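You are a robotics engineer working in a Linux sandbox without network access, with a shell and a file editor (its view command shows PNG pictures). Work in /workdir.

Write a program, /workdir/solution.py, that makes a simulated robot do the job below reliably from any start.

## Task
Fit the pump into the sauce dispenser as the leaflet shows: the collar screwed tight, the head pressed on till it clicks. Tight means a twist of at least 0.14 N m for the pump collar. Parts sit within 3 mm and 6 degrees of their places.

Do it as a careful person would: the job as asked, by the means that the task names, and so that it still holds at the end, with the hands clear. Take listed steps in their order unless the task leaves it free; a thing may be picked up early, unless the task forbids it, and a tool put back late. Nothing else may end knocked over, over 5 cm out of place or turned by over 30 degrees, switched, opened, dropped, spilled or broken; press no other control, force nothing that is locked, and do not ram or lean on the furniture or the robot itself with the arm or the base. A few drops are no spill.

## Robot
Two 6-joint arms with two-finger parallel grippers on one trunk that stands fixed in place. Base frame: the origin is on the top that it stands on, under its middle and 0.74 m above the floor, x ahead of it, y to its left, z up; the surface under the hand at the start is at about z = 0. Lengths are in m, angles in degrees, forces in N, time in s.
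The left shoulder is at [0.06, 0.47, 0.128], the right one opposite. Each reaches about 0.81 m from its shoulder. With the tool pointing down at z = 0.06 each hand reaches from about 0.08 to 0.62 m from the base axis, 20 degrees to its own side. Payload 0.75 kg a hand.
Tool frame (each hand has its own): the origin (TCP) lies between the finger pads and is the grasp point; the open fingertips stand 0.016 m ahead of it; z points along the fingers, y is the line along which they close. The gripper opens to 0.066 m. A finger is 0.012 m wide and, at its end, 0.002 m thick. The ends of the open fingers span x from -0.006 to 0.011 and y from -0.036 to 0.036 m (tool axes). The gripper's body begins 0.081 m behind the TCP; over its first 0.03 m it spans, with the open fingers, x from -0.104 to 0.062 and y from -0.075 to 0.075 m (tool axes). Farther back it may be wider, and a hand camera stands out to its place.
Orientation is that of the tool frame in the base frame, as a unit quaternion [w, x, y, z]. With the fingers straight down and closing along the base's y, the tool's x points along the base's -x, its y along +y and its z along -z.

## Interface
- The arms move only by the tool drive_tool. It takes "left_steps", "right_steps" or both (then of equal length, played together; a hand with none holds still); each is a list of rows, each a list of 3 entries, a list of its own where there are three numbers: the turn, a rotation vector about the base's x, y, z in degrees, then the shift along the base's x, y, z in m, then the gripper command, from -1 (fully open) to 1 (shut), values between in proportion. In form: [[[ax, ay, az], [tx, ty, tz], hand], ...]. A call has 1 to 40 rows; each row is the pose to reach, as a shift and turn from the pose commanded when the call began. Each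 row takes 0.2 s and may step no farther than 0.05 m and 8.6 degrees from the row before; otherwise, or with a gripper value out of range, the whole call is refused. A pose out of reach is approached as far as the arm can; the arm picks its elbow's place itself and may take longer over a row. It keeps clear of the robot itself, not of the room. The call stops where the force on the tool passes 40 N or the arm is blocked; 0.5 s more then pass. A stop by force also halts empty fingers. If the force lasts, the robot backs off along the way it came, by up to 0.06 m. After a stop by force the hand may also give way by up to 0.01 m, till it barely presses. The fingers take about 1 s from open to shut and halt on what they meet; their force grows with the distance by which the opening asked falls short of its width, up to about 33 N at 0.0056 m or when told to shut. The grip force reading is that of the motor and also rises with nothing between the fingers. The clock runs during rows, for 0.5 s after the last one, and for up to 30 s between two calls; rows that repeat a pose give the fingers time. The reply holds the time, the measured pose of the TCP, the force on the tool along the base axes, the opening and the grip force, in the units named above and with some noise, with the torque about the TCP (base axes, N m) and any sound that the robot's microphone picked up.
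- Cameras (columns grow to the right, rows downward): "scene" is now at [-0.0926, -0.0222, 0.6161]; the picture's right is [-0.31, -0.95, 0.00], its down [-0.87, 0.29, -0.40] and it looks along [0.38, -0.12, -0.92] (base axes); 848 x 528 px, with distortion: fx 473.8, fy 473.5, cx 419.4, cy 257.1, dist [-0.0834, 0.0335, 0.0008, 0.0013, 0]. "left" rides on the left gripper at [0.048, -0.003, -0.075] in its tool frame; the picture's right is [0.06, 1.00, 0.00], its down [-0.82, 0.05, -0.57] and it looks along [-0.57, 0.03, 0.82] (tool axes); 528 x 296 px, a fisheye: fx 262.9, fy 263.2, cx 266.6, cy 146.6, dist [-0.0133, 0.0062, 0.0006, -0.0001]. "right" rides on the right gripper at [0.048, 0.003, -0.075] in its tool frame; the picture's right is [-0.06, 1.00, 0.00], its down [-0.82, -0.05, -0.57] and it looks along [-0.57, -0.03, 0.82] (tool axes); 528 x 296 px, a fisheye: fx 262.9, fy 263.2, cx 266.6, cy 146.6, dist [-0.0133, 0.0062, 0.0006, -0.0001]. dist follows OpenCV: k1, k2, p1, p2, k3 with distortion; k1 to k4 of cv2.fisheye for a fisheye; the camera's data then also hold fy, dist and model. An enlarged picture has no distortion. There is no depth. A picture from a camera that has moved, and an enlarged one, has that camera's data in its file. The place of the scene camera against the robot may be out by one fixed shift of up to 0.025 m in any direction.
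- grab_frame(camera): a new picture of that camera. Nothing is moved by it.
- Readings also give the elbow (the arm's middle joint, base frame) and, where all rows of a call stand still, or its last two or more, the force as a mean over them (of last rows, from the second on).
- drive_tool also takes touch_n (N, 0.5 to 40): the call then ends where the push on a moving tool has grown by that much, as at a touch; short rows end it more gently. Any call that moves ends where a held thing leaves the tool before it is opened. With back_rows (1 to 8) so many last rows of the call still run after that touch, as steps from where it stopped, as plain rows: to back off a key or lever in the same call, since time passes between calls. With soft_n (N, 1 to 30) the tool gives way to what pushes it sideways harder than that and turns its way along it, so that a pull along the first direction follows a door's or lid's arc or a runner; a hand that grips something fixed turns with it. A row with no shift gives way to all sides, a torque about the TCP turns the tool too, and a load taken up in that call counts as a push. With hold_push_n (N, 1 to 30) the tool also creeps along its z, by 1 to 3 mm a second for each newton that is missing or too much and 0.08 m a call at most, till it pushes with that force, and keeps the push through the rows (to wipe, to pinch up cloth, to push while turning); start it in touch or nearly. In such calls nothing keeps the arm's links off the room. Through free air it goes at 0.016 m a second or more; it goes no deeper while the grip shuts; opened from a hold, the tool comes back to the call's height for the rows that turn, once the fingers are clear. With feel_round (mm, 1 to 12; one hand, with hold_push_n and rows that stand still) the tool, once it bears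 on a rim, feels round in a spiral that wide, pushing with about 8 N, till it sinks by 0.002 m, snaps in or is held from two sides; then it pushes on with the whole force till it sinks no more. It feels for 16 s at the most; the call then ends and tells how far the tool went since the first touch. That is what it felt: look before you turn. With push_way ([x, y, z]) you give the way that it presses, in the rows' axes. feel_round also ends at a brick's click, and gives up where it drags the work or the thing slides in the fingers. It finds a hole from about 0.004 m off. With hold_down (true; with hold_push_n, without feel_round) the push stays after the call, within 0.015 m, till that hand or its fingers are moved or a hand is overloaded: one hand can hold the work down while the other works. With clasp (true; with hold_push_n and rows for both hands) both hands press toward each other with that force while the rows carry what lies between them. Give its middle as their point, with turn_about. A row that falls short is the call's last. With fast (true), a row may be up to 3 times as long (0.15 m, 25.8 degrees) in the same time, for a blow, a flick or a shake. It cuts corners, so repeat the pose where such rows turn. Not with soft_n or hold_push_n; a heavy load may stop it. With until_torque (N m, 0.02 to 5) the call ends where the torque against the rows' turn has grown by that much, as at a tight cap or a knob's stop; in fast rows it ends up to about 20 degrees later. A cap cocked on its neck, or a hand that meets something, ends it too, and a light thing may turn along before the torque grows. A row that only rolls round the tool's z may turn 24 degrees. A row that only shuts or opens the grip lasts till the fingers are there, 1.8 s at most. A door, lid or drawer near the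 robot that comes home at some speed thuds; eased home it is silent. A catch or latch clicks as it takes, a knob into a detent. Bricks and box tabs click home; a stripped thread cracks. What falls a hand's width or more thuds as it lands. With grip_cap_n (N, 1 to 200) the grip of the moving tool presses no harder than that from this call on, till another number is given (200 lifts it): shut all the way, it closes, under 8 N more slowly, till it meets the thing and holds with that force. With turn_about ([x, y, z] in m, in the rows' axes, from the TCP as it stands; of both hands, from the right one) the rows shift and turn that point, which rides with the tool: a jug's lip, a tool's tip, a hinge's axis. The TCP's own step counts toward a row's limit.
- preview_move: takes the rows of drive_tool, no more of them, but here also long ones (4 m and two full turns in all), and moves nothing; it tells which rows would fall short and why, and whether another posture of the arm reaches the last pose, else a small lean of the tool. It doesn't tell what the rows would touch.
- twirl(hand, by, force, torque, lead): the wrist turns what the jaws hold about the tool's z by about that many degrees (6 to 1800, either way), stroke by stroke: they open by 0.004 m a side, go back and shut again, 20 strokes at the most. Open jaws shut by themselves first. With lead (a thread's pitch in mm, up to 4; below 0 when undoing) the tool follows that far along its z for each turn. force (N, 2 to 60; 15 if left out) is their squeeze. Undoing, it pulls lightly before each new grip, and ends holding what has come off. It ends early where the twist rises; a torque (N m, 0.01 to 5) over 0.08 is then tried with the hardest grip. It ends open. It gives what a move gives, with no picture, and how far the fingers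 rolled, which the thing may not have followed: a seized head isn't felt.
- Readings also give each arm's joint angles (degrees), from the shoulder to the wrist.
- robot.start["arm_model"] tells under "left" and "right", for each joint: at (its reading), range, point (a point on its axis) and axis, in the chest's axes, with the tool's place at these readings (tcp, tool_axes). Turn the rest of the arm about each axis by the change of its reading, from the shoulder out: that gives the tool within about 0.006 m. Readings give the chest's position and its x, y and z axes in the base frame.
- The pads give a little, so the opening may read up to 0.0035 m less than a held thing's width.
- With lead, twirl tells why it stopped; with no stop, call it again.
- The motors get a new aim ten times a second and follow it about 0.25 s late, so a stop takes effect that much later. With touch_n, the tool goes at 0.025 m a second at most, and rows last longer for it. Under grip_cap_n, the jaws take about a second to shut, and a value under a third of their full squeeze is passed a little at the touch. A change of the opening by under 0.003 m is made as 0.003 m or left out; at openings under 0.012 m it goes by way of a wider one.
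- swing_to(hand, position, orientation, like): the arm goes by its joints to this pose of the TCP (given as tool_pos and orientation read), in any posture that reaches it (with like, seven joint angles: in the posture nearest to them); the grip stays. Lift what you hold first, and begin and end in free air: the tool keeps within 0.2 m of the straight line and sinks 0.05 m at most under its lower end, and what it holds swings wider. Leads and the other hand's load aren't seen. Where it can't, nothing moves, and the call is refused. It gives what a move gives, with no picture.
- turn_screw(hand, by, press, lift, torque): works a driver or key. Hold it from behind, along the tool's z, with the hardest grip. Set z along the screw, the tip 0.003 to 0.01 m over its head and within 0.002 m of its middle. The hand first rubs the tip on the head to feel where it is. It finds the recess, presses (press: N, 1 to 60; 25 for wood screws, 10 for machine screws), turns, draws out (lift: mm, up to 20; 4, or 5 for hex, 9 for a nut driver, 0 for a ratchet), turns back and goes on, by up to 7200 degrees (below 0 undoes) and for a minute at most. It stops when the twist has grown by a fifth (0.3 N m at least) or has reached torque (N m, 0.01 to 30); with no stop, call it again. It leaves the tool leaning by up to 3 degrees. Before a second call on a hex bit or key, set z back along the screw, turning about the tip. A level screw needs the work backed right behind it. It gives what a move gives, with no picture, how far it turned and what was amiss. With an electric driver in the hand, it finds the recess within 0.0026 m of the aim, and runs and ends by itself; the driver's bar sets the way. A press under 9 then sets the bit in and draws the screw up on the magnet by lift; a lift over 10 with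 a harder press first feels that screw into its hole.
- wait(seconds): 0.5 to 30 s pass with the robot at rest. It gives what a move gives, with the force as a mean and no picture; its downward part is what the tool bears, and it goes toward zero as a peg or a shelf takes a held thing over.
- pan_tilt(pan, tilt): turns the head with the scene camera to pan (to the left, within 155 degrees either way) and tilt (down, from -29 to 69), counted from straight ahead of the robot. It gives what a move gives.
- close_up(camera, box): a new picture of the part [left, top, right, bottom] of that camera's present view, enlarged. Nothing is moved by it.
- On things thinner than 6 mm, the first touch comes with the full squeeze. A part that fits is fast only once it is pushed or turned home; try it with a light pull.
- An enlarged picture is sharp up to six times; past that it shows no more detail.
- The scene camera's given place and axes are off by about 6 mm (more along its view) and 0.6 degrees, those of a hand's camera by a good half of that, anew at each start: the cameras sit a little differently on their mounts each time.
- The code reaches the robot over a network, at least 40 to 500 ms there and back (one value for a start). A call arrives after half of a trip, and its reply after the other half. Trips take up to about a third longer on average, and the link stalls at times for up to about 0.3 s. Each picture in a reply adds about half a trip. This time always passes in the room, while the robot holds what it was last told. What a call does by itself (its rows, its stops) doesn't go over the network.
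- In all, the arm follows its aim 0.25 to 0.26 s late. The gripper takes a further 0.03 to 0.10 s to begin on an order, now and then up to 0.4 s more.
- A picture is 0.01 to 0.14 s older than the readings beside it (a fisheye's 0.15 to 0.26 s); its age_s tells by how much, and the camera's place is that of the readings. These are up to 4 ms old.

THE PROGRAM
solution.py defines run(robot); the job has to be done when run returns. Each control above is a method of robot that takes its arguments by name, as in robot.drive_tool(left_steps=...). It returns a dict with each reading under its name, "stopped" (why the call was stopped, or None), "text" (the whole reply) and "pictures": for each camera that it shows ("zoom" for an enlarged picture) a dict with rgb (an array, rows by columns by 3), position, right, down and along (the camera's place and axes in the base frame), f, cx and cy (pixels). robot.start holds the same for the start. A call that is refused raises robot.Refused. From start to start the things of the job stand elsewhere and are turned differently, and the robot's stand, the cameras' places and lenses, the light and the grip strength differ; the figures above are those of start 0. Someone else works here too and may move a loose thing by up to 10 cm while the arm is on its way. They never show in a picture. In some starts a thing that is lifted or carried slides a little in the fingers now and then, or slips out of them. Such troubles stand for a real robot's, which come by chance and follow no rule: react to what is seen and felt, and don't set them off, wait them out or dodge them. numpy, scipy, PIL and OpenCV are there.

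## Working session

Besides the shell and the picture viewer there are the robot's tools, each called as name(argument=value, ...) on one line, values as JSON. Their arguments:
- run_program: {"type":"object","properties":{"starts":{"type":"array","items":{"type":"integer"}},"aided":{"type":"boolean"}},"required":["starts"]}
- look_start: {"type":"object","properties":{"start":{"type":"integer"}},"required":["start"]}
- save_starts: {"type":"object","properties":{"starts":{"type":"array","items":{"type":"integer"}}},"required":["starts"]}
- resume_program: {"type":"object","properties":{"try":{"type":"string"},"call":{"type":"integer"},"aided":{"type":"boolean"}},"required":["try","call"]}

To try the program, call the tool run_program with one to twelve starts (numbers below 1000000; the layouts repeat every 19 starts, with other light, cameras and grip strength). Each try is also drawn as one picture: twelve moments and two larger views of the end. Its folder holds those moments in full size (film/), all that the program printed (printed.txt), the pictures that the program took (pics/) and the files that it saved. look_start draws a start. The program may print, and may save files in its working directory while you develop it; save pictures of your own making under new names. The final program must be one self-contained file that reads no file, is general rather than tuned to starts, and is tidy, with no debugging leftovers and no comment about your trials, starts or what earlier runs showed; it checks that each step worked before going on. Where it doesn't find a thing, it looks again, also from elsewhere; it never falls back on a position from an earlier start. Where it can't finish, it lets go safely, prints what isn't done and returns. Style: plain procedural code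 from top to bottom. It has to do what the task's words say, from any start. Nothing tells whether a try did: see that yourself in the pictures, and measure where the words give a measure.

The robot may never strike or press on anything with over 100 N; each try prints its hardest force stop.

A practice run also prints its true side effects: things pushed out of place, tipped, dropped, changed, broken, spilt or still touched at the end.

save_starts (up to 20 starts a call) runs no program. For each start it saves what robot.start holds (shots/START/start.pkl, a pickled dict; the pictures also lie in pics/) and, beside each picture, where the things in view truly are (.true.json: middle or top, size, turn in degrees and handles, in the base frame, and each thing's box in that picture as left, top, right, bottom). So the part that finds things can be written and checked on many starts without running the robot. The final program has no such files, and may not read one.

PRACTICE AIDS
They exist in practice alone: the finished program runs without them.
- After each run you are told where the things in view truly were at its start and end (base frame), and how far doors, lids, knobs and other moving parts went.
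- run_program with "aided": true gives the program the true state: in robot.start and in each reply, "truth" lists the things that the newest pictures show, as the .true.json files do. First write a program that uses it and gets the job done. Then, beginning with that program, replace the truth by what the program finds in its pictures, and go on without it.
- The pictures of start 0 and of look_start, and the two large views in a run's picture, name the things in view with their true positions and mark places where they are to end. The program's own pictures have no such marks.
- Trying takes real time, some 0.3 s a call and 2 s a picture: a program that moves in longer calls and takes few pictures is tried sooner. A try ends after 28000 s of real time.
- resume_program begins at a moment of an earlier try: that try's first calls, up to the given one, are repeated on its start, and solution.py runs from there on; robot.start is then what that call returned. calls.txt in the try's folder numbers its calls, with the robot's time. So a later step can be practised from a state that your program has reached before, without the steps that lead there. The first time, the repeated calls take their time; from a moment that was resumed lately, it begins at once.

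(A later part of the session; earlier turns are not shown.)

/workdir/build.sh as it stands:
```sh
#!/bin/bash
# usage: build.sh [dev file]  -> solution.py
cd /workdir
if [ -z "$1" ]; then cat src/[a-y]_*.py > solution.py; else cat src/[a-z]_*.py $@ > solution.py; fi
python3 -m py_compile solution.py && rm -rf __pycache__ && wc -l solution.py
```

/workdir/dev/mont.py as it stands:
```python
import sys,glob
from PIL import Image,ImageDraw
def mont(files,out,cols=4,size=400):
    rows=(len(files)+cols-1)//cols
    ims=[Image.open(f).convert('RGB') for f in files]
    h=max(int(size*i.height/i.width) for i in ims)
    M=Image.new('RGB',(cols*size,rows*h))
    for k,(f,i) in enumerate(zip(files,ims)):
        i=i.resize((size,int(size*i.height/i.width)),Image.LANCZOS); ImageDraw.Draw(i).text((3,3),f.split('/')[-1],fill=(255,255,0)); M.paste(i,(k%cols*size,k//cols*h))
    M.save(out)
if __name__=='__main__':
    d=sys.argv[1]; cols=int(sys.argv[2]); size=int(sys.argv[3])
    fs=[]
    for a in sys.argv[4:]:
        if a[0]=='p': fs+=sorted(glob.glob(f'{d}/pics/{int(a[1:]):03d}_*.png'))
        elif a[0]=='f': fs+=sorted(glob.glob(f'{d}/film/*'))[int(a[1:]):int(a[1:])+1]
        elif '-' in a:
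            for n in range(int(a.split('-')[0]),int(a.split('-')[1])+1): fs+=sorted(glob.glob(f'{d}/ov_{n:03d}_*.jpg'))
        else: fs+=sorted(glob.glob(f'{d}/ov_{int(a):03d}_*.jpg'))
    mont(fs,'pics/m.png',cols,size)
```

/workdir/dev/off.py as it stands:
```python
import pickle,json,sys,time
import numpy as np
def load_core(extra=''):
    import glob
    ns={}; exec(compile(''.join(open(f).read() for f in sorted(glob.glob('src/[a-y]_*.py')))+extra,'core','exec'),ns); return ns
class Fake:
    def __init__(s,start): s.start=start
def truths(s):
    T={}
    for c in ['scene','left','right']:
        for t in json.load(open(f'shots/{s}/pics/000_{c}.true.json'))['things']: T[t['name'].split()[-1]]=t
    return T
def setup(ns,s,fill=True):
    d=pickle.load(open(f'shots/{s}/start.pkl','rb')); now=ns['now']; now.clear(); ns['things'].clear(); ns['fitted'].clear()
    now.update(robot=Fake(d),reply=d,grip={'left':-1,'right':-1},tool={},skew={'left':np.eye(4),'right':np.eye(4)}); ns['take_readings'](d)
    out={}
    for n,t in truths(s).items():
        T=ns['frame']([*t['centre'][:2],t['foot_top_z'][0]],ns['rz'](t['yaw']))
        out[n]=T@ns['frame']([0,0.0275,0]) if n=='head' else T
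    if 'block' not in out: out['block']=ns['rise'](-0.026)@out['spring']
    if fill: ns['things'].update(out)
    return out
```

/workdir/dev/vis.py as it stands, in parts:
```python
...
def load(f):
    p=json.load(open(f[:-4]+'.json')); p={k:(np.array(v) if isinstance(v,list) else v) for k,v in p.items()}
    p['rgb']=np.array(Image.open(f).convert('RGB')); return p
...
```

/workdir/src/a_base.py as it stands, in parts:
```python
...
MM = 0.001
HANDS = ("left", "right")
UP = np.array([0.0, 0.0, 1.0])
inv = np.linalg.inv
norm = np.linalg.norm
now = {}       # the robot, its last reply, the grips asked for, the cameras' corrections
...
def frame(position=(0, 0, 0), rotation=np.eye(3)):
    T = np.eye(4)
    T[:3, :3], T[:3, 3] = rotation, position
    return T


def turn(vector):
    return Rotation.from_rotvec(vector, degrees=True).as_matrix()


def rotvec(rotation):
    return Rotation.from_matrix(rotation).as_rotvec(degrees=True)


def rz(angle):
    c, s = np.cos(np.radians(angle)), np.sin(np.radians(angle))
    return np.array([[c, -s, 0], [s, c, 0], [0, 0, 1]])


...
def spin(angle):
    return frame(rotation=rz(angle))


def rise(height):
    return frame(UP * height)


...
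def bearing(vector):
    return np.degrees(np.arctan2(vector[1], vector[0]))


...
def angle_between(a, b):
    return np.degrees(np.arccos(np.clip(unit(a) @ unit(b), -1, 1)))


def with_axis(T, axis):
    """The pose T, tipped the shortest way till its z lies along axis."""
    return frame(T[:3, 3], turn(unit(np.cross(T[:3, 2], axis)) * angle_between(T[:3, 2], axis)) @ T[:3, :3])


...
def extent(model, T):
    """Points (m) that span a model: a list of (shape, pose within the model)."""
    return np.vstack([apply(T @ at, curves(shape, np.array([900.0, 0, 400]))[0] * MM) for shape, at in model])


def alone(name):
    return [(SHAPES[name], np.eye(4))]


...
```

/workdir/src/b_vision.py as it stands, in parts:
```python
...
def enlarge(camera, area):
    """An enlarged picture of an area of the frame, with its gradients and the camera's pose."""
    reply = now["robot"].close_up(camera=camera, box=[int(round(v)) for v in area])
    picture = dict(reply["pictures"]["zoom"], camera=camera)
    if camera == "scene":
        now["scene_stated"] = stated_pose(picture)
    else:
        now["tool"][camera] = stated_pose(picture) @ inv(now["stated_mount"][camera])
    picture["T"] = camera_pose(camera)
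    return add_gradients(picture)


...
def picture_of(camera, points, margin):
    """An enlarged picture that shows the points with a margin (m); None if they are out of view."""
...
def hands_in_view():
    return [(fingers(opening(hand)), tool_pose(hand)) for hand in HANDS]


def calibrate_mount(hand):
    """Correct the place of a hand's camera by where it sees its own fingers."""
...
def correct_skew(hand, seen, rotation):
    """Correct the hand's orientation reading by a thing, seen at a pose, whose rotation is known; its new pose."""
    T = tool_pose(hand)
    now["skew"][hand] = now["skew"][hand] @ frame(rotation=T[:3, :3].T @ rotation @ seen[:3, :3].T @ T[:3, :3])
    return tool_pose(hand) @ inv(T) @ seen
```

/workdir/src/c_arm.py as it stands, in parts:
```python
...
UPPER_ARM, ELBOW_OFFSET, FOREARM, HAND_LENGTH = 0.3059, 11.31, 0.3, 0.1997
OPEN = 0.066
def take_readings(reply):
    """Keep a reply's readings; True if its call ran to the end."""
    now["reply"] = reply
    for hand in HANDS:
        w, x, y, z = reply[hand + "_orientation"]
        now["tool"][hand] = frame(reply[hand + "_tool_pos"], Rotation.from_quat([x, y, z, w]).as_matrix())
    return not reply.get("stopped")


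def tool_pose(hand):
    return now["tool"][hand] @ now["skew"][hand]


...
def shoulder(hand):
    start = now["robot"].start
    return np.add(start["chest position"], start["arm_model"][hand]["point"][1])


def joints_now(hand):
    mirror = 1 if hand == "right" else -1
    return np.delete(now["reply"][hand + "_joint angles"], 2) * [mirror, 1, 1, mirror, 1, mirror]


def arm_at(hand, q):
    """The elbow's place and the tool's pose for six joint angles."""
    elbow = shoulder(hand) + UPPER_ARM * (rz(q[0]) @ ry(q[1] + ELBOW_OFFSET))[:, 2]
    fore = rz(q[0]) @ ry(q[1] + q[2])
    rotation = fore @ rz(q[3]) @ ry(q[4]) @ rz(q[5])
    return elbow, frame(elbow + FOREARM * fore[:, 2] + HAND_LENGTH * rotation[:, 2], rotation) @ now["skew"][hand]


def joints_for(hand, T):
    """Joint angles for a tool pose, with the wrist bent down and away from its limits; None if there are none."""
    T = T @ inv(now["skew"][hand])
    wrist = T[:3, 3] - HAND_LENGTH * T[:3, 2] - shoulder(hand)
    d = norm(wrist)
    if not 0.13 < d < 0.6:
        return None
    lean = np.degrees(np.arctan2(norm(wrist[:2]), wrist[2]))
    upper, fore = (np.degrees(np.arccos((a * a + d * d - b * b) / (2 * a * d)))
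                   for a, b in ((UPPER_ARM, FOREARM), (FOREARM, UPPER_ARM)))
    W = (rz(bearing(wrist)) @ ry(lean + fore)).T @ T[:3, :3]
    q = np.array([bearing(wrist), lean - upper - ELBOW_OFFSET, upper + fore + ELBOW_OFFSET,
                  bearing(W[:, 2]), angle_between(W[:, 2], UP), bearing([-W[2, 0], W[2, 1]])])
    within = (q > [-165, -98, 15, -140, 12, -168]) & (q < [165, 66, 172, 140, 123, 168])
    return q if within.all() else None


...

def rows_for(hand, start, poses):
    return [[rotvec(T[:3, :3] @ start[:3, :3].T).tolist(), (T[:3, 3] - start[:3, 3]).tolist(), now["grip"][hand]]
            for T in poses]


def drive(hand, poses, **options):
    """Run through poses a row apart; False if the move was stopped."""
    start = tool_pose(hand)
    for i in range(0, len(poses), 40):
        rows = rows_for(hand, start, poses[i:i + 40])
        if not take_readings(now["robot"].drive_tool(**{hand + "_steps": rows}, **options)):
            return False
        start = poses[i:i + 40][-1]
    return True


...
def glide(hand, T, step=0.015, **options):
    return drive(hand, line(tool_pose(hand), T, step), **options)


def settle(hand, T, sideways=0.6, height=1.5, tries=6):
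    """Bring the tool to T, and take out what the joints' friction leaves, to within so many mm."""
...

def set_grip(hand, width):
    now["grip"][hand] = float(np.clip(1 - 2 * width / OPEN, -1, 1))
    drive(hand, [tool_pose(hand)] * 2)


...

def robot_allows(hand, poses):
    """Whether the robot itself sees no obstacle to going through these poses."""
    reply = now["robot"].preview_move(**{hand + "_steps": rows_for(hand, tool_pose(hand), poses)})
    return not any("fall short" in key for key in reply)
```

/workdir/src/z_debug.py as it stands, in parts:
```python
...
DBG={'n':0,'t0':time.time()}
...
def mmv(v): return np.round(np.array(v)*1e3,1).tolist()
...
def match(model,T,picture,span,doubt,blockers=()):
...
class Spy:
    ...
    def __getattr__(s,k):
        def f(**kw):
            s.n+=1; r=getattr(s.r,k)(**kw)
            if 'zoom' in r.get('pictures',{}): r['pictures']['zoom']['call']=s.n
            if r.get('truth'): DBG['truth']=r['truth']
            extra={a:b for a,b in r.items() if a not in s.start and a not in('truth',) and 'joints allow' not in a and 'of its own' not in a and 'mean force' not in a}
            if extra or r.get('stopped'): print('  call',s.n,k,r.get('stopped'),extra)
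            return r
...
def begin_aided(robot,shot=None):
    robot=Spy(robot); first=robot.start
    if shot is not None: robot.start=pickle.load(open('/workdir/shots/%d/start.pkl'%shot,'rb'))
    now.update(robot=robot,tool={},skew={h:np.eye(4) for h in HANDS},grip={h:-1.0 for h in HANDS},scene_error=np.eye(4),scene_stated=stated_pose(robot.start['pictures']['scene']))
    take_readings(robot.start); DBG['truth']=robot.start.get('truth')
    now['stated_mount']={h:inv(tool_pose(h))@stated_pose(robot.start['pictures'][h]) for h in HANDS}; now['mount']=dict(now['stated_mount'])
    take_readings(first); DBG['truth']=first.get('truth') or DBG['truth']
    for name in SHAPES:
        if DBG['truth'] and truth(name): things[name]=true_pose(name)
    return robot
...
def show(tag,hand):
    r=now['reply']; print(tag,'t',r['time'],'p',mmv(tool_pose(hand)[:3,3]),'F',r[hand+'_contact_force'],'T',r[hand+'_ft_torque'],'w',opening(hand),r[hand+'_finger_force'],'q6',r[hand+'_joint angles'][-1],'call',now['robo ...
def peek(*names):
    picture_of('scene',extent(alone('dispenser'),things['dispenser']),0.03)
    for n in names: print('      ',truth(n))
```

```bash
cd /workdir && cut -c1-250 runs/014_start15/printed.txt | head -40
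```

```text
begin t 235.6 p [244.2, -24.3, 144.7] F [-1.0, -1.8, 7.5] T [-0.17, 0.19, 0.03] w 0.0511 32.6 q6 -4.0 call 0
  call 1 drive_tool stopped in row 6 (right hand): the force on the tool passed its limit at 40 N (the readings are from after the stop); the commanded pose is now the measured one {'stops so far': '1, the hardest at 40 N', 'stopped in row 6 (right h
stroke t 238.8 p [245.5, -28.4, 140.5] F [0.4, 3.1, -0.1] T [0.49, -0.07, -0.03] w 0.0511 32.8 q6 70.7 call 1
       {'name': 'pump collar', 'centre': [0.237, -0.031, 0.134], 'size': [0.053, 0.053, 0.038], 'yaw': -148.0, 'tilt': 0, 'foot_top_z': [0.115, 0.153]}
       {'name': 'sauce dispenser', 'centre': [0.237, -0.031, 0.06], 'size': [0.124, 0.15, 0.12], 'yaw': -92.0, 'tilt': 0, 'foot_top_z': [0.0, 0.121]}
 0.1281]
chest axes: [[1.0, 0.0, 0.0], [0.0, 1.0, 0.0], [0.0, 0.0, 1.0]]
head pan, tilt: [-21.9, 67.7]
stops so far: 1, the hardest at 40 N
stopped in row 6 (right hand): the force on the tool passed its limit at 40 N (the readings are from after the stop); the commanded pose is now the measured one
  call 3 drive_tool None {'stops so far': '1, the hardest at 40 N'}
still t 241.1 p [245.5, -28.5, 140.5] F [0.6, 1.2, 0.9] T [0.48, -0.02, -0.03] w 0.0511 32.8 q6 70.6 call 3
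  call 4 drive_tool None {'stops so far': '1, the hardest at 40 N'}
more t 242.7 p [245.5, -28.6, 140.5] F [-1.7, -5.4, -3.4] T [0.98, 0.11, 0.12] w 0.0511 32.9 q6 73.1 call 4
       {'name': 'pump collar', 'centre': [0.237, -0.031, 0.134], 'size': [0.053, 0.053, 0.038], 'yaw': -150.0, 'tilt': 0, 'foot_top_z': [0.115, 0.153]}
       {'name': 'sauce dispenser', 'centre': [0.237, -0.031, 0.06], 'size': [0.124, 0.15, 0.12], 'yaw': -92.0, 'tilt': 0, 'foot_top_z': [0.0, 0.121]}
  call 6 drive_tool None {'stops so far': '1, the hardest at 40 N'}
still t 244.9 p [245.5, -28.6, 140.5] F [-0.7, -3.9, -3.3] T [0.89, 0.06, 0.09] w 0.0511 32.9 q6 73.1 call 6
  call 7 drive_tool None {'stops so far': '1, the hardest at 40 N'}
more t 246.7 p [245.5, -28.7, 140.5] F [-0.9, -2.8, -2.7] T [0.72, -0.09, 0.14] w 0.0511 33.2 q6 76.0 call 7
       {'name': 'pump collar', 'centre': [0.237, -0.031, 0.134], 'size': [0.053, 0.053, 0.038], 'yaw': -153.0, 'tilt': 0, 'foot_top_z': [0.115, 0.153]}
       {'name': 'sauce dispenser', 'centre': [0.237, -0.031, 0.06], 'size': [0.124, 0.15, 0.12], 'yaw': -92.0, 'tilt': 0, 'foot_top_z': [0.0, 0.121]}
  call 9 drive_tool None {'stops so far': '1, the hardest at 40 N'}
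still t 248.9 p [245.5, -28.8, 140.5] F [-1.2, -0.9, -1.8] T [0.68, -0.21, 0.1] w 0.0511 32.8 q6 76.0 call 9
  call 10 drive_tool None {'stops so far': '1, the hardest at 40 N'}
more t 250.5 p [245.5, -29.0, 140.4] F [-3.9, -11.7, -7.0] T [0.88, -0.13, 0.15] w 0.0511 33.0 q6 79.2 call 10
       {'name': 'pump collar', 'centre': [0.237, -0.031, 0.134], 'size': [0.053, 0.053, 0.038], 'yaw': -156.0, 'tilt': 0, 'foot_top_z': [0.115, 0.153]}
       {'name': 'sauce dispenser', 'centre': [0.237, -0.031, 0.06], 'size': [0.124, 0.15, 0.12], 'yaw': -92.0, 'tilt': 0, 'foot_top_z': [0.0, 0.12]}
  call 12 drive_tool None {'stops so far': '1, the hardest at 40 N'}
still t 252.8 p [245.5, -28.9, 140.4] F [-3.3, -9.1, -5.8] T [0.82, -0.32, 0.16] w 0.0511 33.0 q6 79.2 call 12
  call 13 drive_tool None {'stops so far': '1, the hardest at 40 N'}
more t 254.6 p [245.5, -29.2, 140.3] F [-2.0, -7.0, -4.4] T [0.87, -0.23, 0.16] w 0.0511 32.8 q6 82.2 call 13
       {'name': 'pump collar', 'centre': [0.237, -0.031, 0.134], 'size': [0.053, 0.053, 0.038], 'yaw': -159.0, 'tilt': 0, 'foot_top_z': [0.115, 0.153]}
       {'name': 'sauce dispenser', 'centre': [0.237, -0.032, 0.06], 'size': [0.124, 0.15, 0.12], 'yaw': -92.0, 'tilt': 0, 'foot_top_z': [0.0, 0.12]}
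  call 15 drive_tool None {'stops so far': '1, the hardest at 40 N'}
still t 257.0 p [245.5, -29.1, 140.4] F [-2.9, -9.4, -5.5] T [0.81, -0.34, 0.14] w 0.0511 33.1 q6 82.2 call 15
  call 16 drive_tool None {'stops so far': '1, the hardest at 40 N'}
more t 258.6 p [245.5, -29.3, 140.3] F [0.5, 0.2, 1.3] T [0.49, -0.01, 0.15] w 0.0512 32.8 q6 84.8 call 16
       {'name': 'pump collar', 'centre': [0.237, -0.031, 0.134], 'size': [0.053, 0.053, 0.038], 'yaw': -162.0, 'tilt': 0, 'foot_top_z': [0.115, 0.153]}
       {'name': 'sauce dispenser', 'centre': [0.237, -0.032, 0.06], 'size': [0.124, 0.15, 0.12], 'yaw': -92.0, 'tilt': 0, 'foot_top_z': [0.0, 0.12]}
```

```bash
cd /workdir && ls runs/003_start12/pics runs/004_start0/pics | head -50; ls pics
```

```text
runs/003_start12/pics:
000_left.json
000_left.png
000_right.json
000_right.png
000_scene.json
000_scene.png
001_zoom.json
001_zoom.png
002_zoom.json
002_zoom.png
003_zoom.json
003_zoom.png
004_zoom.json
004_zoom.png
005_zoom.json
005_zoom.png
006_zoom.json
006_zoom.png
007_zoom.json
007_zoom.png
008_zoom.json
008_zoom.png

runs/004_start0/pics:
000_left.json
000_left.png
000_right.json
000_right.png
000_scene.json
000_scene.png
007_left.json
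007_left.png
008_zoom.json
008_zoom.png
009_zoom.json
009_zoom.png
014_left.json
014_left.png
015_zoom.json
015_zoom.png
016_zoom.json
016_zoom.png
022_left.json
022_left.png
023_zoom.json
023_zoom.png
024_zoom.json
024_zoom.png
025_scene.json
m.png
m0.png
m1.png
m2.png
m3.png
z.png
z0.png
z1.png
```

```bash
cd /workdir && python3 dev/mont.py runs/003_start12 2 848 p1 p2 p3 p4
```

```text
(no output)
```

View /workdir/pics/m.png

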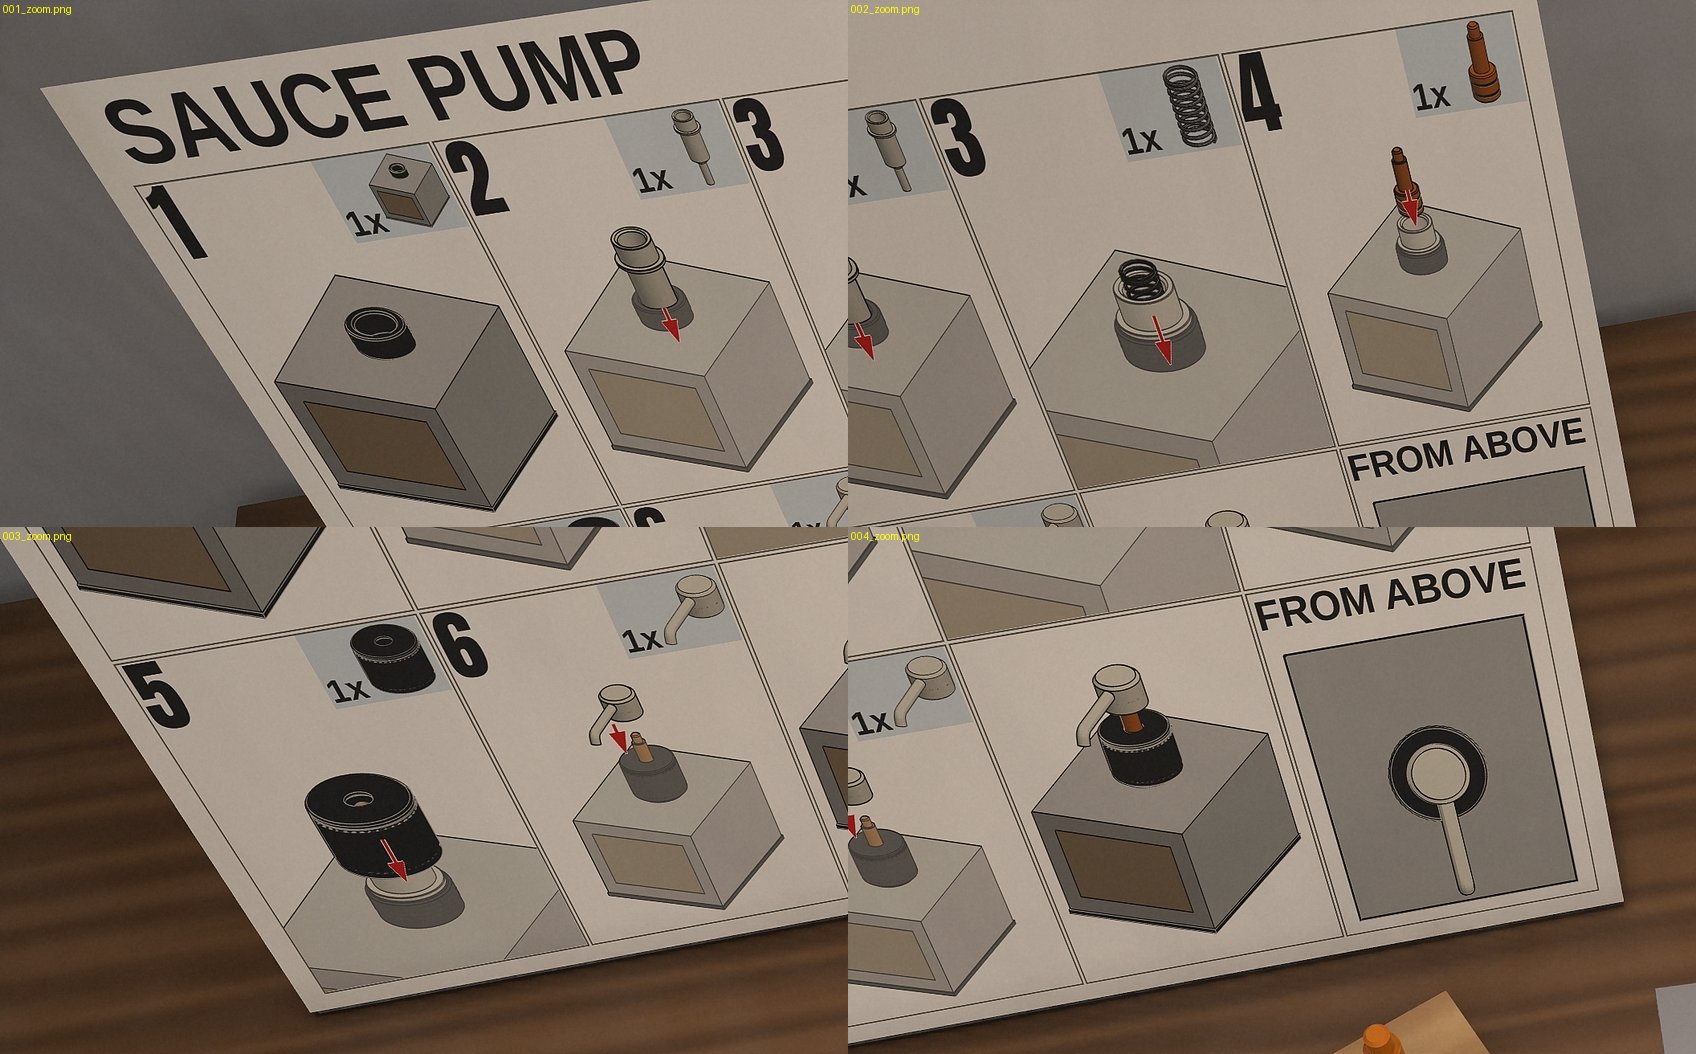

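```bash
cd /workdir && cat > dev/e7.py <<'E'
def roll(hand,angle,step=20,lead=0,**kw):
    T=tool_pose(hand); n=int(np.ceil(abs(angle)/step))
    return drive(hand,[T@spin(angle*k/n)@rise(lead*MM*angle*k/n/360) for k in range(1,n+1)],**kw)
def look(hand,T):
    pic=picture_of(hand,extent(alone('collar'),T),0.008)
    T,q=match(alone('collar'),T,pic,0.006,(6,6,6,2,2,0.01),hands_in_view())
    D=inv(tool_pose(hand))@T@rise(0.038); print('   top in tool',mmv(D[:3,3]),np.degrees(D[:2,2]).round(1),'room',mmv(T[:3,3]))
    return T
def run(robot):
    robot=begin_aided(robot,15)
    hand='right'; now['grip'][hand]=1.0
    now['mount'][hand]=frame([-0.0037,0.0019,0.0031])@now['mount'][hand]
    show('begin',hand)
    set_grip(hand,OPEN); show('open',hand); peek('collar')
    T=tool_pose(hand); glide(hand,rise(0.03)@T)
    now['mount'][hand]=now['stated_mount'][hand]; print(calibrate_mount(hand))
    C=look(hand,frame(T[:3,3]-[0,0,0.027]))
    for a in (-150,100,100,100,-300):
        roll(hand,a,23); show('free',hand); C=look(hand,C)
    for a in (3,3,3,-3,-3): roll(hand,a,1); show('free small',hand)
    G=frame(C[:3,3]+[0,0,0.030],with_axis(tool_pose(hand),-C[:3,2])[:3,:3])
    settle(hand,G); C=look(hand,C)
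    G=frame(C[:3,3]+[0,0,0.030],with_axis(tool_pose(hand),-C[:3,2])[:3,:3])
    settle(hand,G); C=look(hand,C)
    print('CALL',robot.n)
    for k in range(4):
        now['grip'][hand]=1.0; drive(hand,[tool_pose(hand)]*2,grip_cap_n=10); show('shut',hand)
        for j in range(5):
            ok=roll(hand,58,8,lead=3,until_torque=0.15); show('stroke',hand)
            if not ok: break
        peek('collar','dispenser')
        if not ok: break
        set_grip(hand,OPEN); show('open',hand)
        roll(hand,-290,23); show('back',hand); C=look(hand,rise(-0.002)@C)
E
./build.sh dev/e7.py
```

```text
829 solution.py
```

resume_program(try="013_start15", call=165, aided=true)

```text
start 15: the program ran to its end; ended at 368 s after 64 calls; force stops 0; side effects: sp collar is still touched; picture: runs/015_start15/film.png
truly, at the start (base frame, m): sauce dispenser middle [0.237, -0.032, 0.06], turned -92.0 degrees; pump barrel middle [0.214, 0.144, 0.056], turned -131.0 degrees; pump spring middle [0.304, 0.164, 0.046], turned -98.0 degrees; pump plunger middle [0.295, 0.105, 0.055], turned -98.0 degrees; pump collar middle [0.393, -0.117, 0.019], turned -156.0 degrees; pump head middle [0.381, -0.299, 0.012], turned -126.0 degrees; pump parts block middle [0.304, 0.164, 0.018], turned -98.0 degrees; pump leaflet middle [0.488, 0.195, 0.133], turned -93.0 degrees
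truly, at the end (base frame, m): sauce dispenser middle [0.237, -0.032, 0.06], turned -92.0 degrees; pump plunger middle [0.237, -0.033, 0.145], turned -119.0 degrees; pump collar middle [0.237, -0.032, 0.127], turned -114.0 degrees; pump head middle [0.381, -0.299, 0.012], turned -126.0 degrees; pump parts block middle [0.304, 0.164, 0.018], turned -98.0 degrees; pump leaflet middle [0.488, 0.195, 0.133], turned -93.0 degrees
2.7] T [0.41, -0.11, 0.16] w 0.0545 8.9 q6 -90.5 call 46
stroke t 327.9 p [241.3, -29.0, 145.5] F [-0.8, -6.2, -4.7] T [0.32, 0.15, 0.1] w 0.0519 9.5 q6 -32.5 call 47
stroke t 331.4 p [238.3, -29.1, 145.3] F [-3.0, -10.3, -3.5] T [0.54, 0.35, 0.14] w 0.0545 11.7 q6 25.3 call 48
stroke t 334.0 p [235.6, -25.9, 144.5] F [-4.4, -6.6, -6.4] T [0.37, -0.14, 0.19] w 0.054 7.4 q6 83.3 call 49
stroke t 336.5 p [241.3, -28.2, 144.1] F [0.1, 1.3, -0.9] T [0.15, 0.15, 0.1] w 0.0518 8.9 q6 141.2 call 50
       {'name': 'pump collar', 'centre': [0.237, -0.032, 0.127], 'size': [0.053, 0.053, 0.038], 'yaw': -126.0, 'tilt': 0, 'foot_top_z': [0.108, 0.146]}
       {'name': 'sauce dispenser', 'centre': [0.237, -0.032, 0.06], 'size': [0.124, 0.15, 0.12], 'yaw': -92.0, 'tilt': 0, 'foot_top_z': [0.0, 0.12]}
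open t 338.9 p [244.3, -31.9, 144.5] F [1.2, 2.6, 2.2] T [-0.19, 0.1, -0.01] w 0.0657 0.0 q6 142.0 call 52
back t 342.4 p [243.5, -29.4, 140.0] F [3.8, 14.1, 2.3] T [-0.01, 0.04, -0.02] w 0.0659 0.0 q6 -147.3 call 53
  match#12 right collar q 0.40 d [-0.6, -0.2, 1.3] rot [-1.0, 0.6, -0.1] t=342 (0.6s)
   top in tool [-0.6, 0.0, -9.3] [-3.2 14.1] room [245.1, -30.7, 110.6]
shut t 346.2 p [238.8, -27.9, 138.4] F [4.2, 19.8, 3.2] T [-0.15, 0.28, -0.06] w 0.0559 8.4 q6 -147.8 call 55
stroke t 349.4 p [236.6, -26.6, 139.8] F [-3.6, -9.6, -2.9] T [0.5, 0.07, 0.19] w 0.055 9.1 q6 -90.3 call 56
stroke t 352.0 p [241.8, -30.1, 142.1] F [-3.1, -9.4, -5.6] T [0.27, 0.04, 0.12] w 0.0518 8.4 q6 -32.5 call 57
stroke t 356.3 p [237.1, -29.6, 142.2] F [-1.3, 2.3, 1.0] T [0.18, 0.42, 0.05] w 0.0554 11.9 q6 25.3 call 58
stroke t 359.0 p [234.8, -25.7, 142.1] F [-4.2, -7.1, -6.3] T [0.35, 0.07, 0.13] w 0.0554 9.6 q6 83.4 call 59
stroke t 361.6 p [241.4, -28.0, 142.0] F [1.5, 6.1, 0.4] T [0.2, 0.03, 0.14] w 0.0518 7.9 q6 141.3 call 60
       {'name': 'pump collar', 'centre': [0.237, -0.032, 0.126], 'size': [0.053, 0.053, 0.038], 'yaw': 78.0, 'tilt': 0, 'foot_top_z': [0.107, 0.145]}
       {'name': 'sauce dispenser', 'centre': [0.237, -0.032, 0.06], 'size': [0.124, 0.15, 0.12], 'yaw': -92.0, 'tilt': 0, 'foot_top_z': [0.0, 0.12]}
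open t 363.8 p [245.1, -31.8, 142.5] F [-1.1, -3.1, 0.3] T [0.24, -0.08, 0.09] w 0.0657 0.2 q6 142.0 call 62
back t 367.6 p [241.5, -28.4, 140.9] F [0.7, 3.0, -0.3] T [0.3, -0.18, 0.06] w 0.0659 1.5 q6 -147.5 call 63
  match#13 right collar q 0.47 d [0.4, 0.6, 1.6] rot [1.0, -1.0, 0.1] t=368 (0.6s)
   top in tool [-0.6, 1.5, -7.2] [-5.5 17. ] room [245.5, -30.1, 110.2]
```

```bash
cd /workdir && cut -c1-200 runs/015_start15/printed.txt
```

```text
begin t 235.6 p [244.2, -24.3, 144.7] F [-1.0, -1.8, 7.5] T [-0.17, 0.19, 0.03] w 0.0511 32.6 q6 -4.0 call 0
open t 237.4 p [244.8, -23.7, 143.0] F [0.3, 1.9, 4.1] T [-0.27, 0.13, 0.01] w 0.0659 0.0 q6 -3.8 call 1
       {'name': 'pump collar', 'centre': [0.237, -0.032, 0.134], 'size': [0.053, 0.053, 0.038], 'yaw': -55.0, 'tilt': 0, 'foot_top_z': [0.115, 0.153]}
  match#1 right other q 0.79 d [0.1, -5.3, 3.7] rot [0.0, 0.1, -0.2] t=240 (0.4s)
True
  match#2 right collar q 0.59 d [0.1, -7.7, -2.1] rot [-1.5, -3.8, 0.0] t=240 (0.5s)
   top in tool [4.6, 1.5, 12.1] [ 0.3 -0.9] room [244.9, -31.4, 113.9]
free t 244.3 p [246.3, -26.0, 169.4] F [-4.1, -9.1, -1.6] T [0.07, 0.05, 0.03] w 0.0659 0.1 q6 -154.1 call 6
  match#3 right collar q 0.55 d [2.7, -0.6, 0.2] rot [-0.3, -0.5, -0.0] t=244 (0.5s)
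   top in tool [-4.6, -1.1, 17.4] [-2.2  0.7] room [247.6, -32.0, 114.1]
free t 247.5 p [246.9, -26.3, 168.8] F [-4.5, -13.3, -4.5] T [0.3, -0.04, -0.01] w 0.0659 0.1 q6 -54.7 call 8
  match#4 right collar q 0.64 d [-1.7, -0.3, 0.3] rot [-0.0, 0.2, -0.0] t=248 (0.5s)
   top in tool [-0.9, 4.3, 16.7] [2.6 2.5] room [245.9, -32.3, 114.3]
free t 250.8 p [246.8, -25.5, 169.7] F [-0.7, -1.9, 0.9] T [-0.29, 0.02, -0.04] w 0.0659 0.0 q6 45.4 call 10
  match#5 right collar q 0.66 d [-0.2, 1.9, 0.0] rot [0.4, -0.0, 0.0] t=251 (0.5s)
   top in tool [5.3, 0.3, 17.3] [ 2.3 -5. ] room [245.7, -30.4, 114.4]
free t 254.0 p [246.1, -25.0, 169.2] F [-4.8, -14.2, -5.0] T [0.31, -0.03, 0.04] w 0.0659 0.0 q6 145.7 call 12
  match#6 right collar q 0.65 d [1.6, 0.2, 0.3] rot [0.0, -0.3, 0.0] t=254 (0.5s)
   top in tool [-0.6, -4.7, 16.6] [-6.6 -1.5] room [247.3, -30.3, 114.7]
free t 259.0 p [247.8, -23.6, 161.3] F [4.3, 12.8, 1.1] T [-0.06, 0.05, 0.0] w 0.0659 0.0 q6 -153.3 call 14
  match#7 right collar q 0.58 d [-0.6, -0.8, -0.3] rot [-0.3, 0.0, -0.0] t=259 (0.5s)
   top in tool [-6.9, -1.4, 9.1] [-5.2  6.2] room [246.7, -31.1, 114.3]
free small t 261.9 p [247.6, -23.4, 161.3] F [3.3, 11.6, 1.0] T [-0.03, 0.0, -0.01] w 0.0659 0.0 q6 -150.8 call 16
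free small t 263.4 p [247.6, -23.5, 161.5] F [1.9, 6.5, -0.4] T [0.14, -0.11, 0.01] w 0.0659 0.1 q6 -147.8 call 17
free small t 265.1 p [247.5, -23.5, 161.8] F [5.1, 14.1, 3.0] T [-0.23, 0.12, -0.02] w 0.0659 0.1 q6 -144.8 call 18
free small t 266.7 p [247.1, -23.1, 161.5] F [1.7, 3.8, -2.0] T [0.24, -0.21, 0.05] w 0.0659 0.0 q6 -147.5 call 19
free small t 268.4 p [246.8, -23.5, 161.0] F [5.9, 16.9, 2.8] T [-0.22, 0.14, -0.03] w 0.0659 0.1 q6 -150.4 call 20
  match#8 right collar q 0.48 d [-1.5, -0.6, -1.0] rot [-0.1, 0.2, -0.0] t=270 (0.5s)
   top in tool [-2.5, -4.7, -8.1] [0.1 0.4] room [245.2, -31.7, 113.4]
  match#9 right collar q 0.48 d [0.2, -0.2, -0.1] rot [0.0, -0.0, 0.0] t=272 (0.5s)
   top in tool [-1.3, -3.4, -7.8] [ 0.2 -0.3] room [245.4, -31.9, 113.3]
CALL 24
shut t 275.8 p [241.6, -29.6, 144.2] F [5.9, 16.1, 1.7] T [-0.36, 0.09, -0.05] w 0.0524 8.8 q6 -151.0 call 25
stroke t 278.3 p [241.2, -30.4, 145.3] F [-3.8, -8.6, -5.6] T [0.22, -0.21, 0.1] w 0.0524 8.9 q6 -93.2 call 26
stroke t 280.9 p [241.8, -30.2, 147.4] F [-2.9, -6.6, -6.5] T [0.09, -0.07, 0.04] w 0.0522 8.8 q6 -34.6 call 27
stroke t 283.7 p [240.1, -30.3, 147.8] F [-3.7, -11.7, -7.8] T [0.46, 0.1, 0.07] w 0.0524 8.6 q6 23.7 call 28
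stroke t 286.3 p [238.9, -28.3, 147.8] F [-2.3, -3.9, -5.8] T [-0.08, 0.04, 0.07] w 0.0522 8.2 q6 81.8 call 29
stroke t 289.4 p [241.1, -28.7, 146.9] F [-3.4, -7.6, -6.7] T [0.21, -0.04, 0.14] w 0.0517 9.1 q6 140.0 call 30
       {'name': 'pump collar', 'centre': [0.237, -0.033, 0.132], 'size': [0.053, 0.053, 0.038], 'yaw': 12.0, 'tilt': 0, 'foot_top_z': [0.113, 0.151]}
       {'name': 'sauce dispenser', 'centre': [0.237, -0.032, 0.06], 'size': [0.124, 0.15, 0.12], 'yaw': -92.0, 'tilt': 0, 'foot_top_z': [0.0, 0.121]}
open t 291.8 p [242.6, -31.4, 147.3] F [-3.0, -6.7, -3.3] T [0.27, -0.12, 0.07] w 0.0657 0.1 q6 140.7 call 32
back t 295.3 p [244.6, -30.2, 142.6] F [4.9, 13.9, 1.4] T [-0.22, 0.2, -0.05] w 0.0657 0.0 q6 -148.4 call 33
  match#10 right collar q 0.44 d [-0.0, 1.0, 1.1] rot [0.2, 0.2, 0.0] t=295 (0.5s)
   top in tool [-1.3, -2.0, -8.3] [-1.1  7.1] room [245.4, -30.9, 112.4]
shut t 298.8 p [240.3, -28.5, 141.8] F [0.8, 4.1, 0.1] T [0.32, -0.16, 0.06] w 0.0533 8.9 q6 -148.7 call 35
stroke t 301.3 p [239.2, -27.8, 144.7] F [-2.9, -4.4, -8.2] T [0.19, -0.01, 0.13] w 0.0529 6.9 q6 -91.2 call 36
stroke t 303.9 p [241.3, -28.7, 146.2] F [-1.9, -8.1, -8.2] T [0.32, 0.17, 0.13] w 0.0518 8.6 q6 -32.9 call 37
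stroke t 306.9 p [239.4, -29.2, 147.2] F [-3.8, -10.1, -6.2] T [0.41, 0.08, 0.09] w 0.0532 10.9 q6 25.1 call 38
stroke t 309.6 p [237.5, -27.0, 146.9] F [-3.1, -3.9, -6.3] T [0.26, -0.09, 0.13] w 0.0531 9.8 q6 83.2 call 39
stroke t 312.6 p [240.8, -27.2, 146.4] F [0.8, 1.7, -2.5] T [0.12, 0.06, 0.1] w 0.0517 8.1 q6 141.1 call 40
       {'name': 'pump collar', 'centre': [0.237, -0.033, 0.129], 'size': [0.053, 0.053, 0.038], 'yaw': 78.0, 'tilt': 0, 'foot_top_z': [0.11, 0.148]}
       {'name': 'sauce dispenser', 'centre': [0.237, -0.032, 0.06], 'size': [0.124, 0.15, 0.12], 'yaw': -92.0, 'tilt': 0, 'foot_top_z': [0.0, 0.12]}
open t 315.0 p [243.3, -30.5, 147.0] F [-0.8, -2.7, 0.0] T [0.27, -0.17, 0.06] w 0.0657 0.0 q6 141.6 call 42
back t 318.5 p [243.9, -30.2, 143.0] F [1.5, 6.3, 0.9] T [0.07, 0.05, 0.0] w 0.0658 0.2 q6 -147.7 call 43
  match#11 right collar q 0.44 d [0.3, 0.5, 0.9] rot [0.1, -0.2, 0.0] t=318 (0.6s)
   top in tool [-0.6, -1.5, -6.9] [-2.5 11.4] room [245.7, -30.5, 111.3]
shut t 321.9 p [239.0, -28.2, 141.7] F [3.1, 10.7, -0.5] T [-0.13, 0.27, -0.07] w 0.0552 8.9 q6 -147.9 call 45
stroke t 325.0 p [237.3, -27.3, 142.8] F [-4.0, -8.9, -2.7] T [0.41, -0.11, 0.16] w 0.0545 8.9 q6 -90.5 call 46
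stroke t 327.9 p [241.3, -29.0, 145.5] F [-0.8, -6.2, -4.7] T [0.32, 0.15, 0.1] w 0.0519 9.5 q6 -32.5 call 47
stroke t 331.4 p [238.3, -29.1, 145.3] F [-3.0, -10.3, -3.5] T [0.54, 0.35, 0.14] w 0.0545 11.7 q6 25.3 call 48
stroke t 334.0 p [235.6, -25.9, 144.5] F [-4.4, -6.6, -6.4] T [0.37, -0.14, 0.19] w 0.054 7.4 q6 83.3 call 49
stroke t 336.5 p [241.3, -28.2, 144.1] F [0.1, 1.3, -0.9] T [0.15, 0.15, 0.1] w 0.0518 8.9 q6 141.2 call 50
       {'name': 'pump collar', 'centre': [0.237, -0.032, 0.127], 'size': [0.053, 0.053, 0.038], 'yaw': -126.0, 'tilt': 0, 'foot_top_z': [0.108, 0.146]}
       {'name': 'sauce dispenser', 'centre': [0.237, -0.032, 0.06], 'size': [0.124, 0.15, 0.12], 'yaw': -92.0, 'tilt': 0, 'foot_top_z': [0.0, 0.12]}
open t 338.9 p [244.3, -31.9, 144.5] F [1.2, 2.6, 2.2] T [-0.19, 0.1, -0.01] w 0.0657 0.0 q6 142.0 call 52
back t 342.4 p [243.5, -29.4, 140.0] F [3.8, 14.1, 2.3] T [-0.01, 0.04, -0.02] w 0.0659 0.0 q6 -147.3 call 53
  match#12 right collar q 0.40 d [-0.6, -0.2, 1.3] rot [-1.0, 0.6, -0.1] t=342 (0.6s)
   top in tool [-0.6, 0.0, -9.3] [-3.2 14.1] room [245.1, -30.7, 110.6]
shut t 346.2 p [238.8, -27.9, 138.4] F [4.2, 19.8, 3.2] T [-0.15, 0.28, -0.06] w 0.0559 8.4 q6 -147.8 call 55
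stroke t 349.4 p [236.6, -26.6, 139.8] F [-3.6, -9.6, -2.9] T [0.5, 0.07, 0.19] w 0.055 9.1 q6 -90.3 call 56
stroke t 352.0 p [241.8, -30.1, 142.1] F [-3.1, -9.4, -5.6] T [0.27, 0.04, 0.12] w 0.0518 8.4 q6 -32.5 call 57
stroke t 356.3 p [237.1, -29.6, 142.2] F [-1.3, 2.3, 1.0] T [0.18, 0.42, 0.05] w 0.0554 11.9 q6 25.3 call 58
stroke t 359.0 p [234.8, -25.7, 142.1] F [-4.2, -7.1, -6.3] T [0.35, 0.07, 0.13] w 0.0554 9.6 q6 83.4 call 59
stroke t 361.6 p [241.4, -28.0, 142.0] F [1.5, 6.1, 0.4] T [0.2, 0.03, 0.14] w 0.0518 7.9 q6 141.3 call 60
       {'name': 'pump collar', 'centre': [0.237, -0.032, 0.126], 'size': [0.053, 0.053, 0.038], 'yaw': 78.0, 'tilt': 0, 'foot_top_z': [0.107, 0.145]}
       {'name': 'sauce dispenser', 'centre': [0.237, -0.032, 0.06], 'size': [0.124, 0.15, 0.12], 'yaw': -92.0, 'tilt': 0, 'foot_top_z': [0.0, 0.12]}
open t 363.8 p [245.1, -31.8, 142.5] F [-1.1, -3.1, 0.3] T [0.24, -0.08, 0.09] w 0.0657 0.2 q6 142.0 call 62
back t 367.6 p [241.5, -28.4, 140.9] F [0.7, 3.0, -0.3] T [0.3, -0.18, 0.06] w 0.0659 1.5 q6 -147.5 call 63
  match#13 right collar q 0.47 d [0.4, 0.6, 1.6] rot [1.0, -1.0, 0.1] t=368 (0.6s)
   top in tool [-0.6, 1.5, -7.2] [-5.5 17. ] room [245.5, -30.1, 110.2]
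```

```bash
cd /workdir && python3 - <<'E'
def sub(f,a,b):
    s=open(f).read(); assert a in s,(f,a); open(f,'w').write(s.replace(a,b))
f='src/c_arm.py'
sub(f,'''        now["tool"][hand] = frame(reply[hand + "_tool_pos"], Rotation.from_quat([x, y, z, w]).as_matrix())
    return not reply.get("stopped")


def tool_pose(hand):
    return now["tool"][hand] @ now["skew"][hand]
''','''        now["read"][hand] = frame(reply[hand + "_tool_pos"], Rotation.from_quat([x, y, z, w]).as_matrix())
    return not reply.get("stopped")


def skew(hand, roll):
    """How the tool is truly turned from its reading, at an angle of the last joint."""
    return frame(rotation=rz(-roll) @ now["skew"][hand] @ rz(roll))


def tool_pose(hand):
    return now["read"][hand] @ skew(hand, joints_now(hand)[5])


def as_read(hand, T):
    """What the readings say when the tool is truly at T."""
    q = wrist_solution(hand, T @ inv(skew(hand, wrist_solution(hand, T)[5])))
    return T @ inv(skew(hand, q[5]))
''')
sub(f,'''rotation) @ now["skew"][hand]
''','''rotation) @ skew(hand, q[5])
''')
sub(f,'''def joints_for(hand, T):
    """Joint angles for a tool pose, with the wrist bent down and away from its limits; None if there are none."""
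    T = T @ inv(now["skew"][hand])
    wrist = T[:3, 3] - HAND_LENGTH * T[:3, 2] - shoulder(hand)
    d = norm(wrist)
    if not 0.13 < d < 0.6:
        return None
    lean''','''def wrist_solution(hand, T):
    """Joint angles that give a reading, with the elbow up and the wrist bent down."""
    wrist = T[:3, 3] - HAND_LENGTH * T[:3, 2] - shoulder(hand)
    d = np.clip(norm(wrist), 0.02, UPPER_ARM + FOREARM - 1e-5)
    lean''')
sub(f,'''    q = np.array([bearing(wrist), lean - upper - ELBOW_OFFSET, upper + fore + ELBOW_OFFSET,
                  bearing(W[:, 2]), angle_between(W[:, 2], UP), bearing([-W[2, 0], W[2, 1]])])
    within = (q > [-165, -98, 15, -140, 12, -168]) & (q < [165, 66, 172, 140, 123, 168])
''','''    return np.array([bearing(wrist), lean - upper - ELBOW_OFFSET, upper + fore + ELBOW_OFFSET,
                     bearing(W[:, 2]), angle_between(W[:, 2], UP), bearing([-W[2, 0], W[2, 1]])])


def joints_for(hand, T):
    """Joint angles for a tool pose, away from their limits; None if there are none."""
    q = wrist_solution(hand, as_read(hand, T))
    within = (q > [-165, -98, 27, -140, 12, -168]) & (q < [165, 66, 166, 140, 123, 168])
''')
sub(f,'''def rows_for(hand, start, poses):
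    return [[rotvec(T[:3, :3] @ start[:3, :3].T).tolist(), (T[:3, 3] - start[:3, 3]).tolist(), now["grip"][hand]]
            for T in poses]


def drive(hand, poses, **options):
    """Run through poses a row apart; False if the move was stopped."""
    start = tool_pose(hand)
    for i in range(0, len(poses), 40):
        rows = rows_for(hand, start, poses[i:i + 40])
        if not take_readings(now["robot"].drive_tool(**{hand + "_steps": rows}, **options)):
            return False
        start = poses[i:i + 40][-1]
    return True
''','''def send(hand, steps, **options):
    """Play steps (turn matrix, shift) from the commanded pose; False if the move was stopped."""
    rows = [[rotvec(rotation).tolist(), list(map(float, shift)), now["grip"][hand]] for rotation, shift in steps]
    done = take_readings(now["robot"].drive_tool(**{hand + "_steps": rows}, **options))
    now["aim"][hand] = steps[-1][0] @ now["aim"][hand] if done else now["read"][hand][:3, :3]
    return done


def drive(hand, poses, **options):
    """Run through poses a row apart, keeping the command's lead over the sagging arm; False if stopped."""
    start = now["read"][hand]
    lead = now["aim"][hand] @ start[:3, :3].T
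    for i in range(0, len(poses), 40):
        goals = [as_read(hand, T) for T in poses[i:i + 40]]
        if not send(hand, [(lead @ G[:3, :3] @ now["aim"][hand].T, G[:3, 3] - start[:3, 3]) for G in goals], **options):
            return False
        start = goals[-1]
    return True


def stay(hand, rows=2, **options):
    return send(hand, [(np.eye(3), np.zeros(3))] * rows, **options)
''')
sub(f,'''def set_grip(hand, width):
    now["grip"][hand] = float(np.clip(1 - 2 * width / OPEN, -1, 1))
    drive(hand, [tool_pose(hand)] * 2)
''','''def set_grip(hand, width, force=200):
    now["grip"][hand] = float(np.clip(1 - 2 * width / OPEN, -1, 1))
    stay(hand, grip_cap_n=force)
''')
s=open(f).read(); s=s[:s.index('\n\ndef robot_allows')]; open(f,'w').write(s)
f='src/b_vision.py'
sub(f,'now["tool"][camera] =','now["read"][camera] =')
sub(f,'''    now["skew"][hand] = now["skew"][hand] @ frame(rotation=T[:3, :3].T @ rotation @ seen[:3, :3].T @ T[:3, :3])
''','''    unrolled = T[:3, :3] @ rz(-joints_now(hand)[5])
    now["skew"][hand] = now["skew"][hand] @ unrolled.T @ rotation @ seen[:3, :3].T @ unrolled
''')
f='src/z_debug.py'
sub(f,"tool={},skew={h:np.eye(4) for h in HANDS}","read={},skew={h:np.eye(3) for h in HANDS}")
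sub(f,"    take_readings(first); DBG","    take_readings(first); now['aim']={h:now['read'][h][:3,:3] for h in HANDS}; DBG")
sub(f,"'T',r[hand+'_ft_torque'],","'T',r[hand+'_ft_torque'],'Tz %.3f'%(-now['read'][hand][:3,2]@r[hand+'_ft_torque']),'lean',np.degrees(tool_pose(hand)[:2,2]).round(1),")
sub(f," and 'mean force' not in a}"," and 'mean force' not in a and a!='stops so far'}")
sub('dev/off.py',"tool={},skew={'left':np.eye(4),'right':np.eye(4)}","read={},skew={'left':np.eye(3),'right':np.eye(3)}")
E
python3 - <<'E'
import pickle
for s in range(0,19,2):
    d=pickle.load(open(f'/workdir/shots/{s}/start.pkl','rb')); print(s,d['left_orientation'],d['right_orientation'],d['left_tool_pos'],d['right_tool_pos'])
E
cat > dev/e7.py <<'E'
def roll(hand,angle,step=20,lead=0,**kw):
    n=int(np.ceil(abs(angle)/step)); z=now['aim'][hand][:,2]
    return send(hand,[(turn(z*angle*k/n),-UP*lead*MM*angle*k/n/360) for k in range(1,n+1)],**kw)
def look(hand,T):
    pic=picture_of(hand,extent(alone('collar'),T),0.008)
    T,q=match(alone('collar'),T,pic,0.006,(6,6,6,3,3,0.01),hands_in_view())
    D=inv(tool_pose(hand))@T@rise(0.030); print('   grip point in tool',mmv(D[:3,3]),np.degrees(D[:2,2]).round(1),'room',mmv(T[:3,3]))
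    return T
def run(robot):
    robot=begin_aided(robot,15)
    hand='right'
    set_grip(hand,OPEN)
    T=tool_pose(hand); glide(hand,rise(0.05)@T)
    T=tool_pose(hand); x,y,z,w=Rotation.from_matrix(T[:3,:3]).as_quat()
    take_readings(robot.swing_to(hand=hand,position=T[:3,3].tolist(),orientation=[w,x,y,z])); now['aim'][hand]=T[:3,:3]; show('swung',hand)
    print(calibrate_mount(hand))
    C=look(hand,frame([0.245,-0.031,0.114])); C=correct_skew(hand,C,with_axis(C,UP)[:3,:3]); print(rotvec(now['skew'][hand]))
    roll(hand,-140,23)
    for k in range(5):
        for i in range(2 if k==0 else 1):
            C=look(hand,C)
            G=frame((C@rise(0.030))[:3,3],with_axis(tool_pose(hand),-C[:3,2])[:3,:3])
            settle(hand,G)
        print('CALL',robot.n)
        set_grip(hand,0,8); show('shut',hand)
        for j in range(4):
            ok=roll(hand,72,12,lead=3,until_torque=0.12); show('stroke',hand)
            if not ok: break
        peek('collar','dispenser')
        if not ok: break
        set_grip(hand,OPEN); show('open',hand)
        roll(hand,-288,23); show('back',hand); C=rise(-0.002)@C
    print('CALL',robot.n)
    for k in range(6):
        roll(hand,3,1); show('more',hand)
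    peek('collar','dispenser')
E
./build.sh dev/e7.py
```

```text
0 [-0.003, 0.002, 1.0, 0.005] [-0.004, -0.003, 1.0, -0.006] [0.3231, 0.141, 0.2563] [0.3239, -0.141, 0.2831]
2 [-0.004, 0.002, 1.0, 0.006] [-0.003, -0.003, 1.0, -0.006] [0.3339, 0.114, 0.2574] [0.2675, -0.1079, 0.2987]
4 [-0.004, 0.003, 1.0, 0.006] [-0.005, -0.003, 1.0, -0.006] [0.3387, 0.0989, 0.2567] [0.311, -0.1667, 0.2577]
6 [-0.007, 0.001, 1.0, 0.002] [-0.005, -0.001, 1.0, -0.003] [0.3968, 0.4705, 0.2987] [0.2967, -0.2951, 0.3035]
8 [-0.005, 0.003, 1.0, 0.007] [-0.005, -0.003, 1.0, -0.007] [0.3313, 0.1214, 0.2568] [0.3167, -0.1555, 0.2572]
10 [-0.003, 0.001, 1.0, 0.005] [-0.004, -0.003, 1.0, -0.006] [0.3124, 0.1651, 0.2579] [0.2676, -0.1074, 0.3032]
12 [-0.007, 0.001, 1.0, 0.001] [-0.005, -0.001, 1.0, -0.003] [0.3969, 0.4708, 0.2934] [0.3038, -0.39, 0.3001]
14 [-0.004, 0.002, 1.0, 0.007] [-0.005, -0.002, 1.0, -0.006] [0.2867, 0.0283, 0.2565] [0.3059, -0.176, 0.2579]
16 [-0.005, 0.004, 1.0, 0.005] [-0.004, -0.002, 1.0, -0.005] [0.3335, 0.1142, 0.2571] [0.3087, -0.1721, 0.3052]
18 [-0.005, 0.001, 1.0, 0.005] [-0.004, -0.003, 1.0, -0.008] [0.3369, 0.2475, 0.258] [0.2867, -0.0341, 0.2562]
847 solution.py
```

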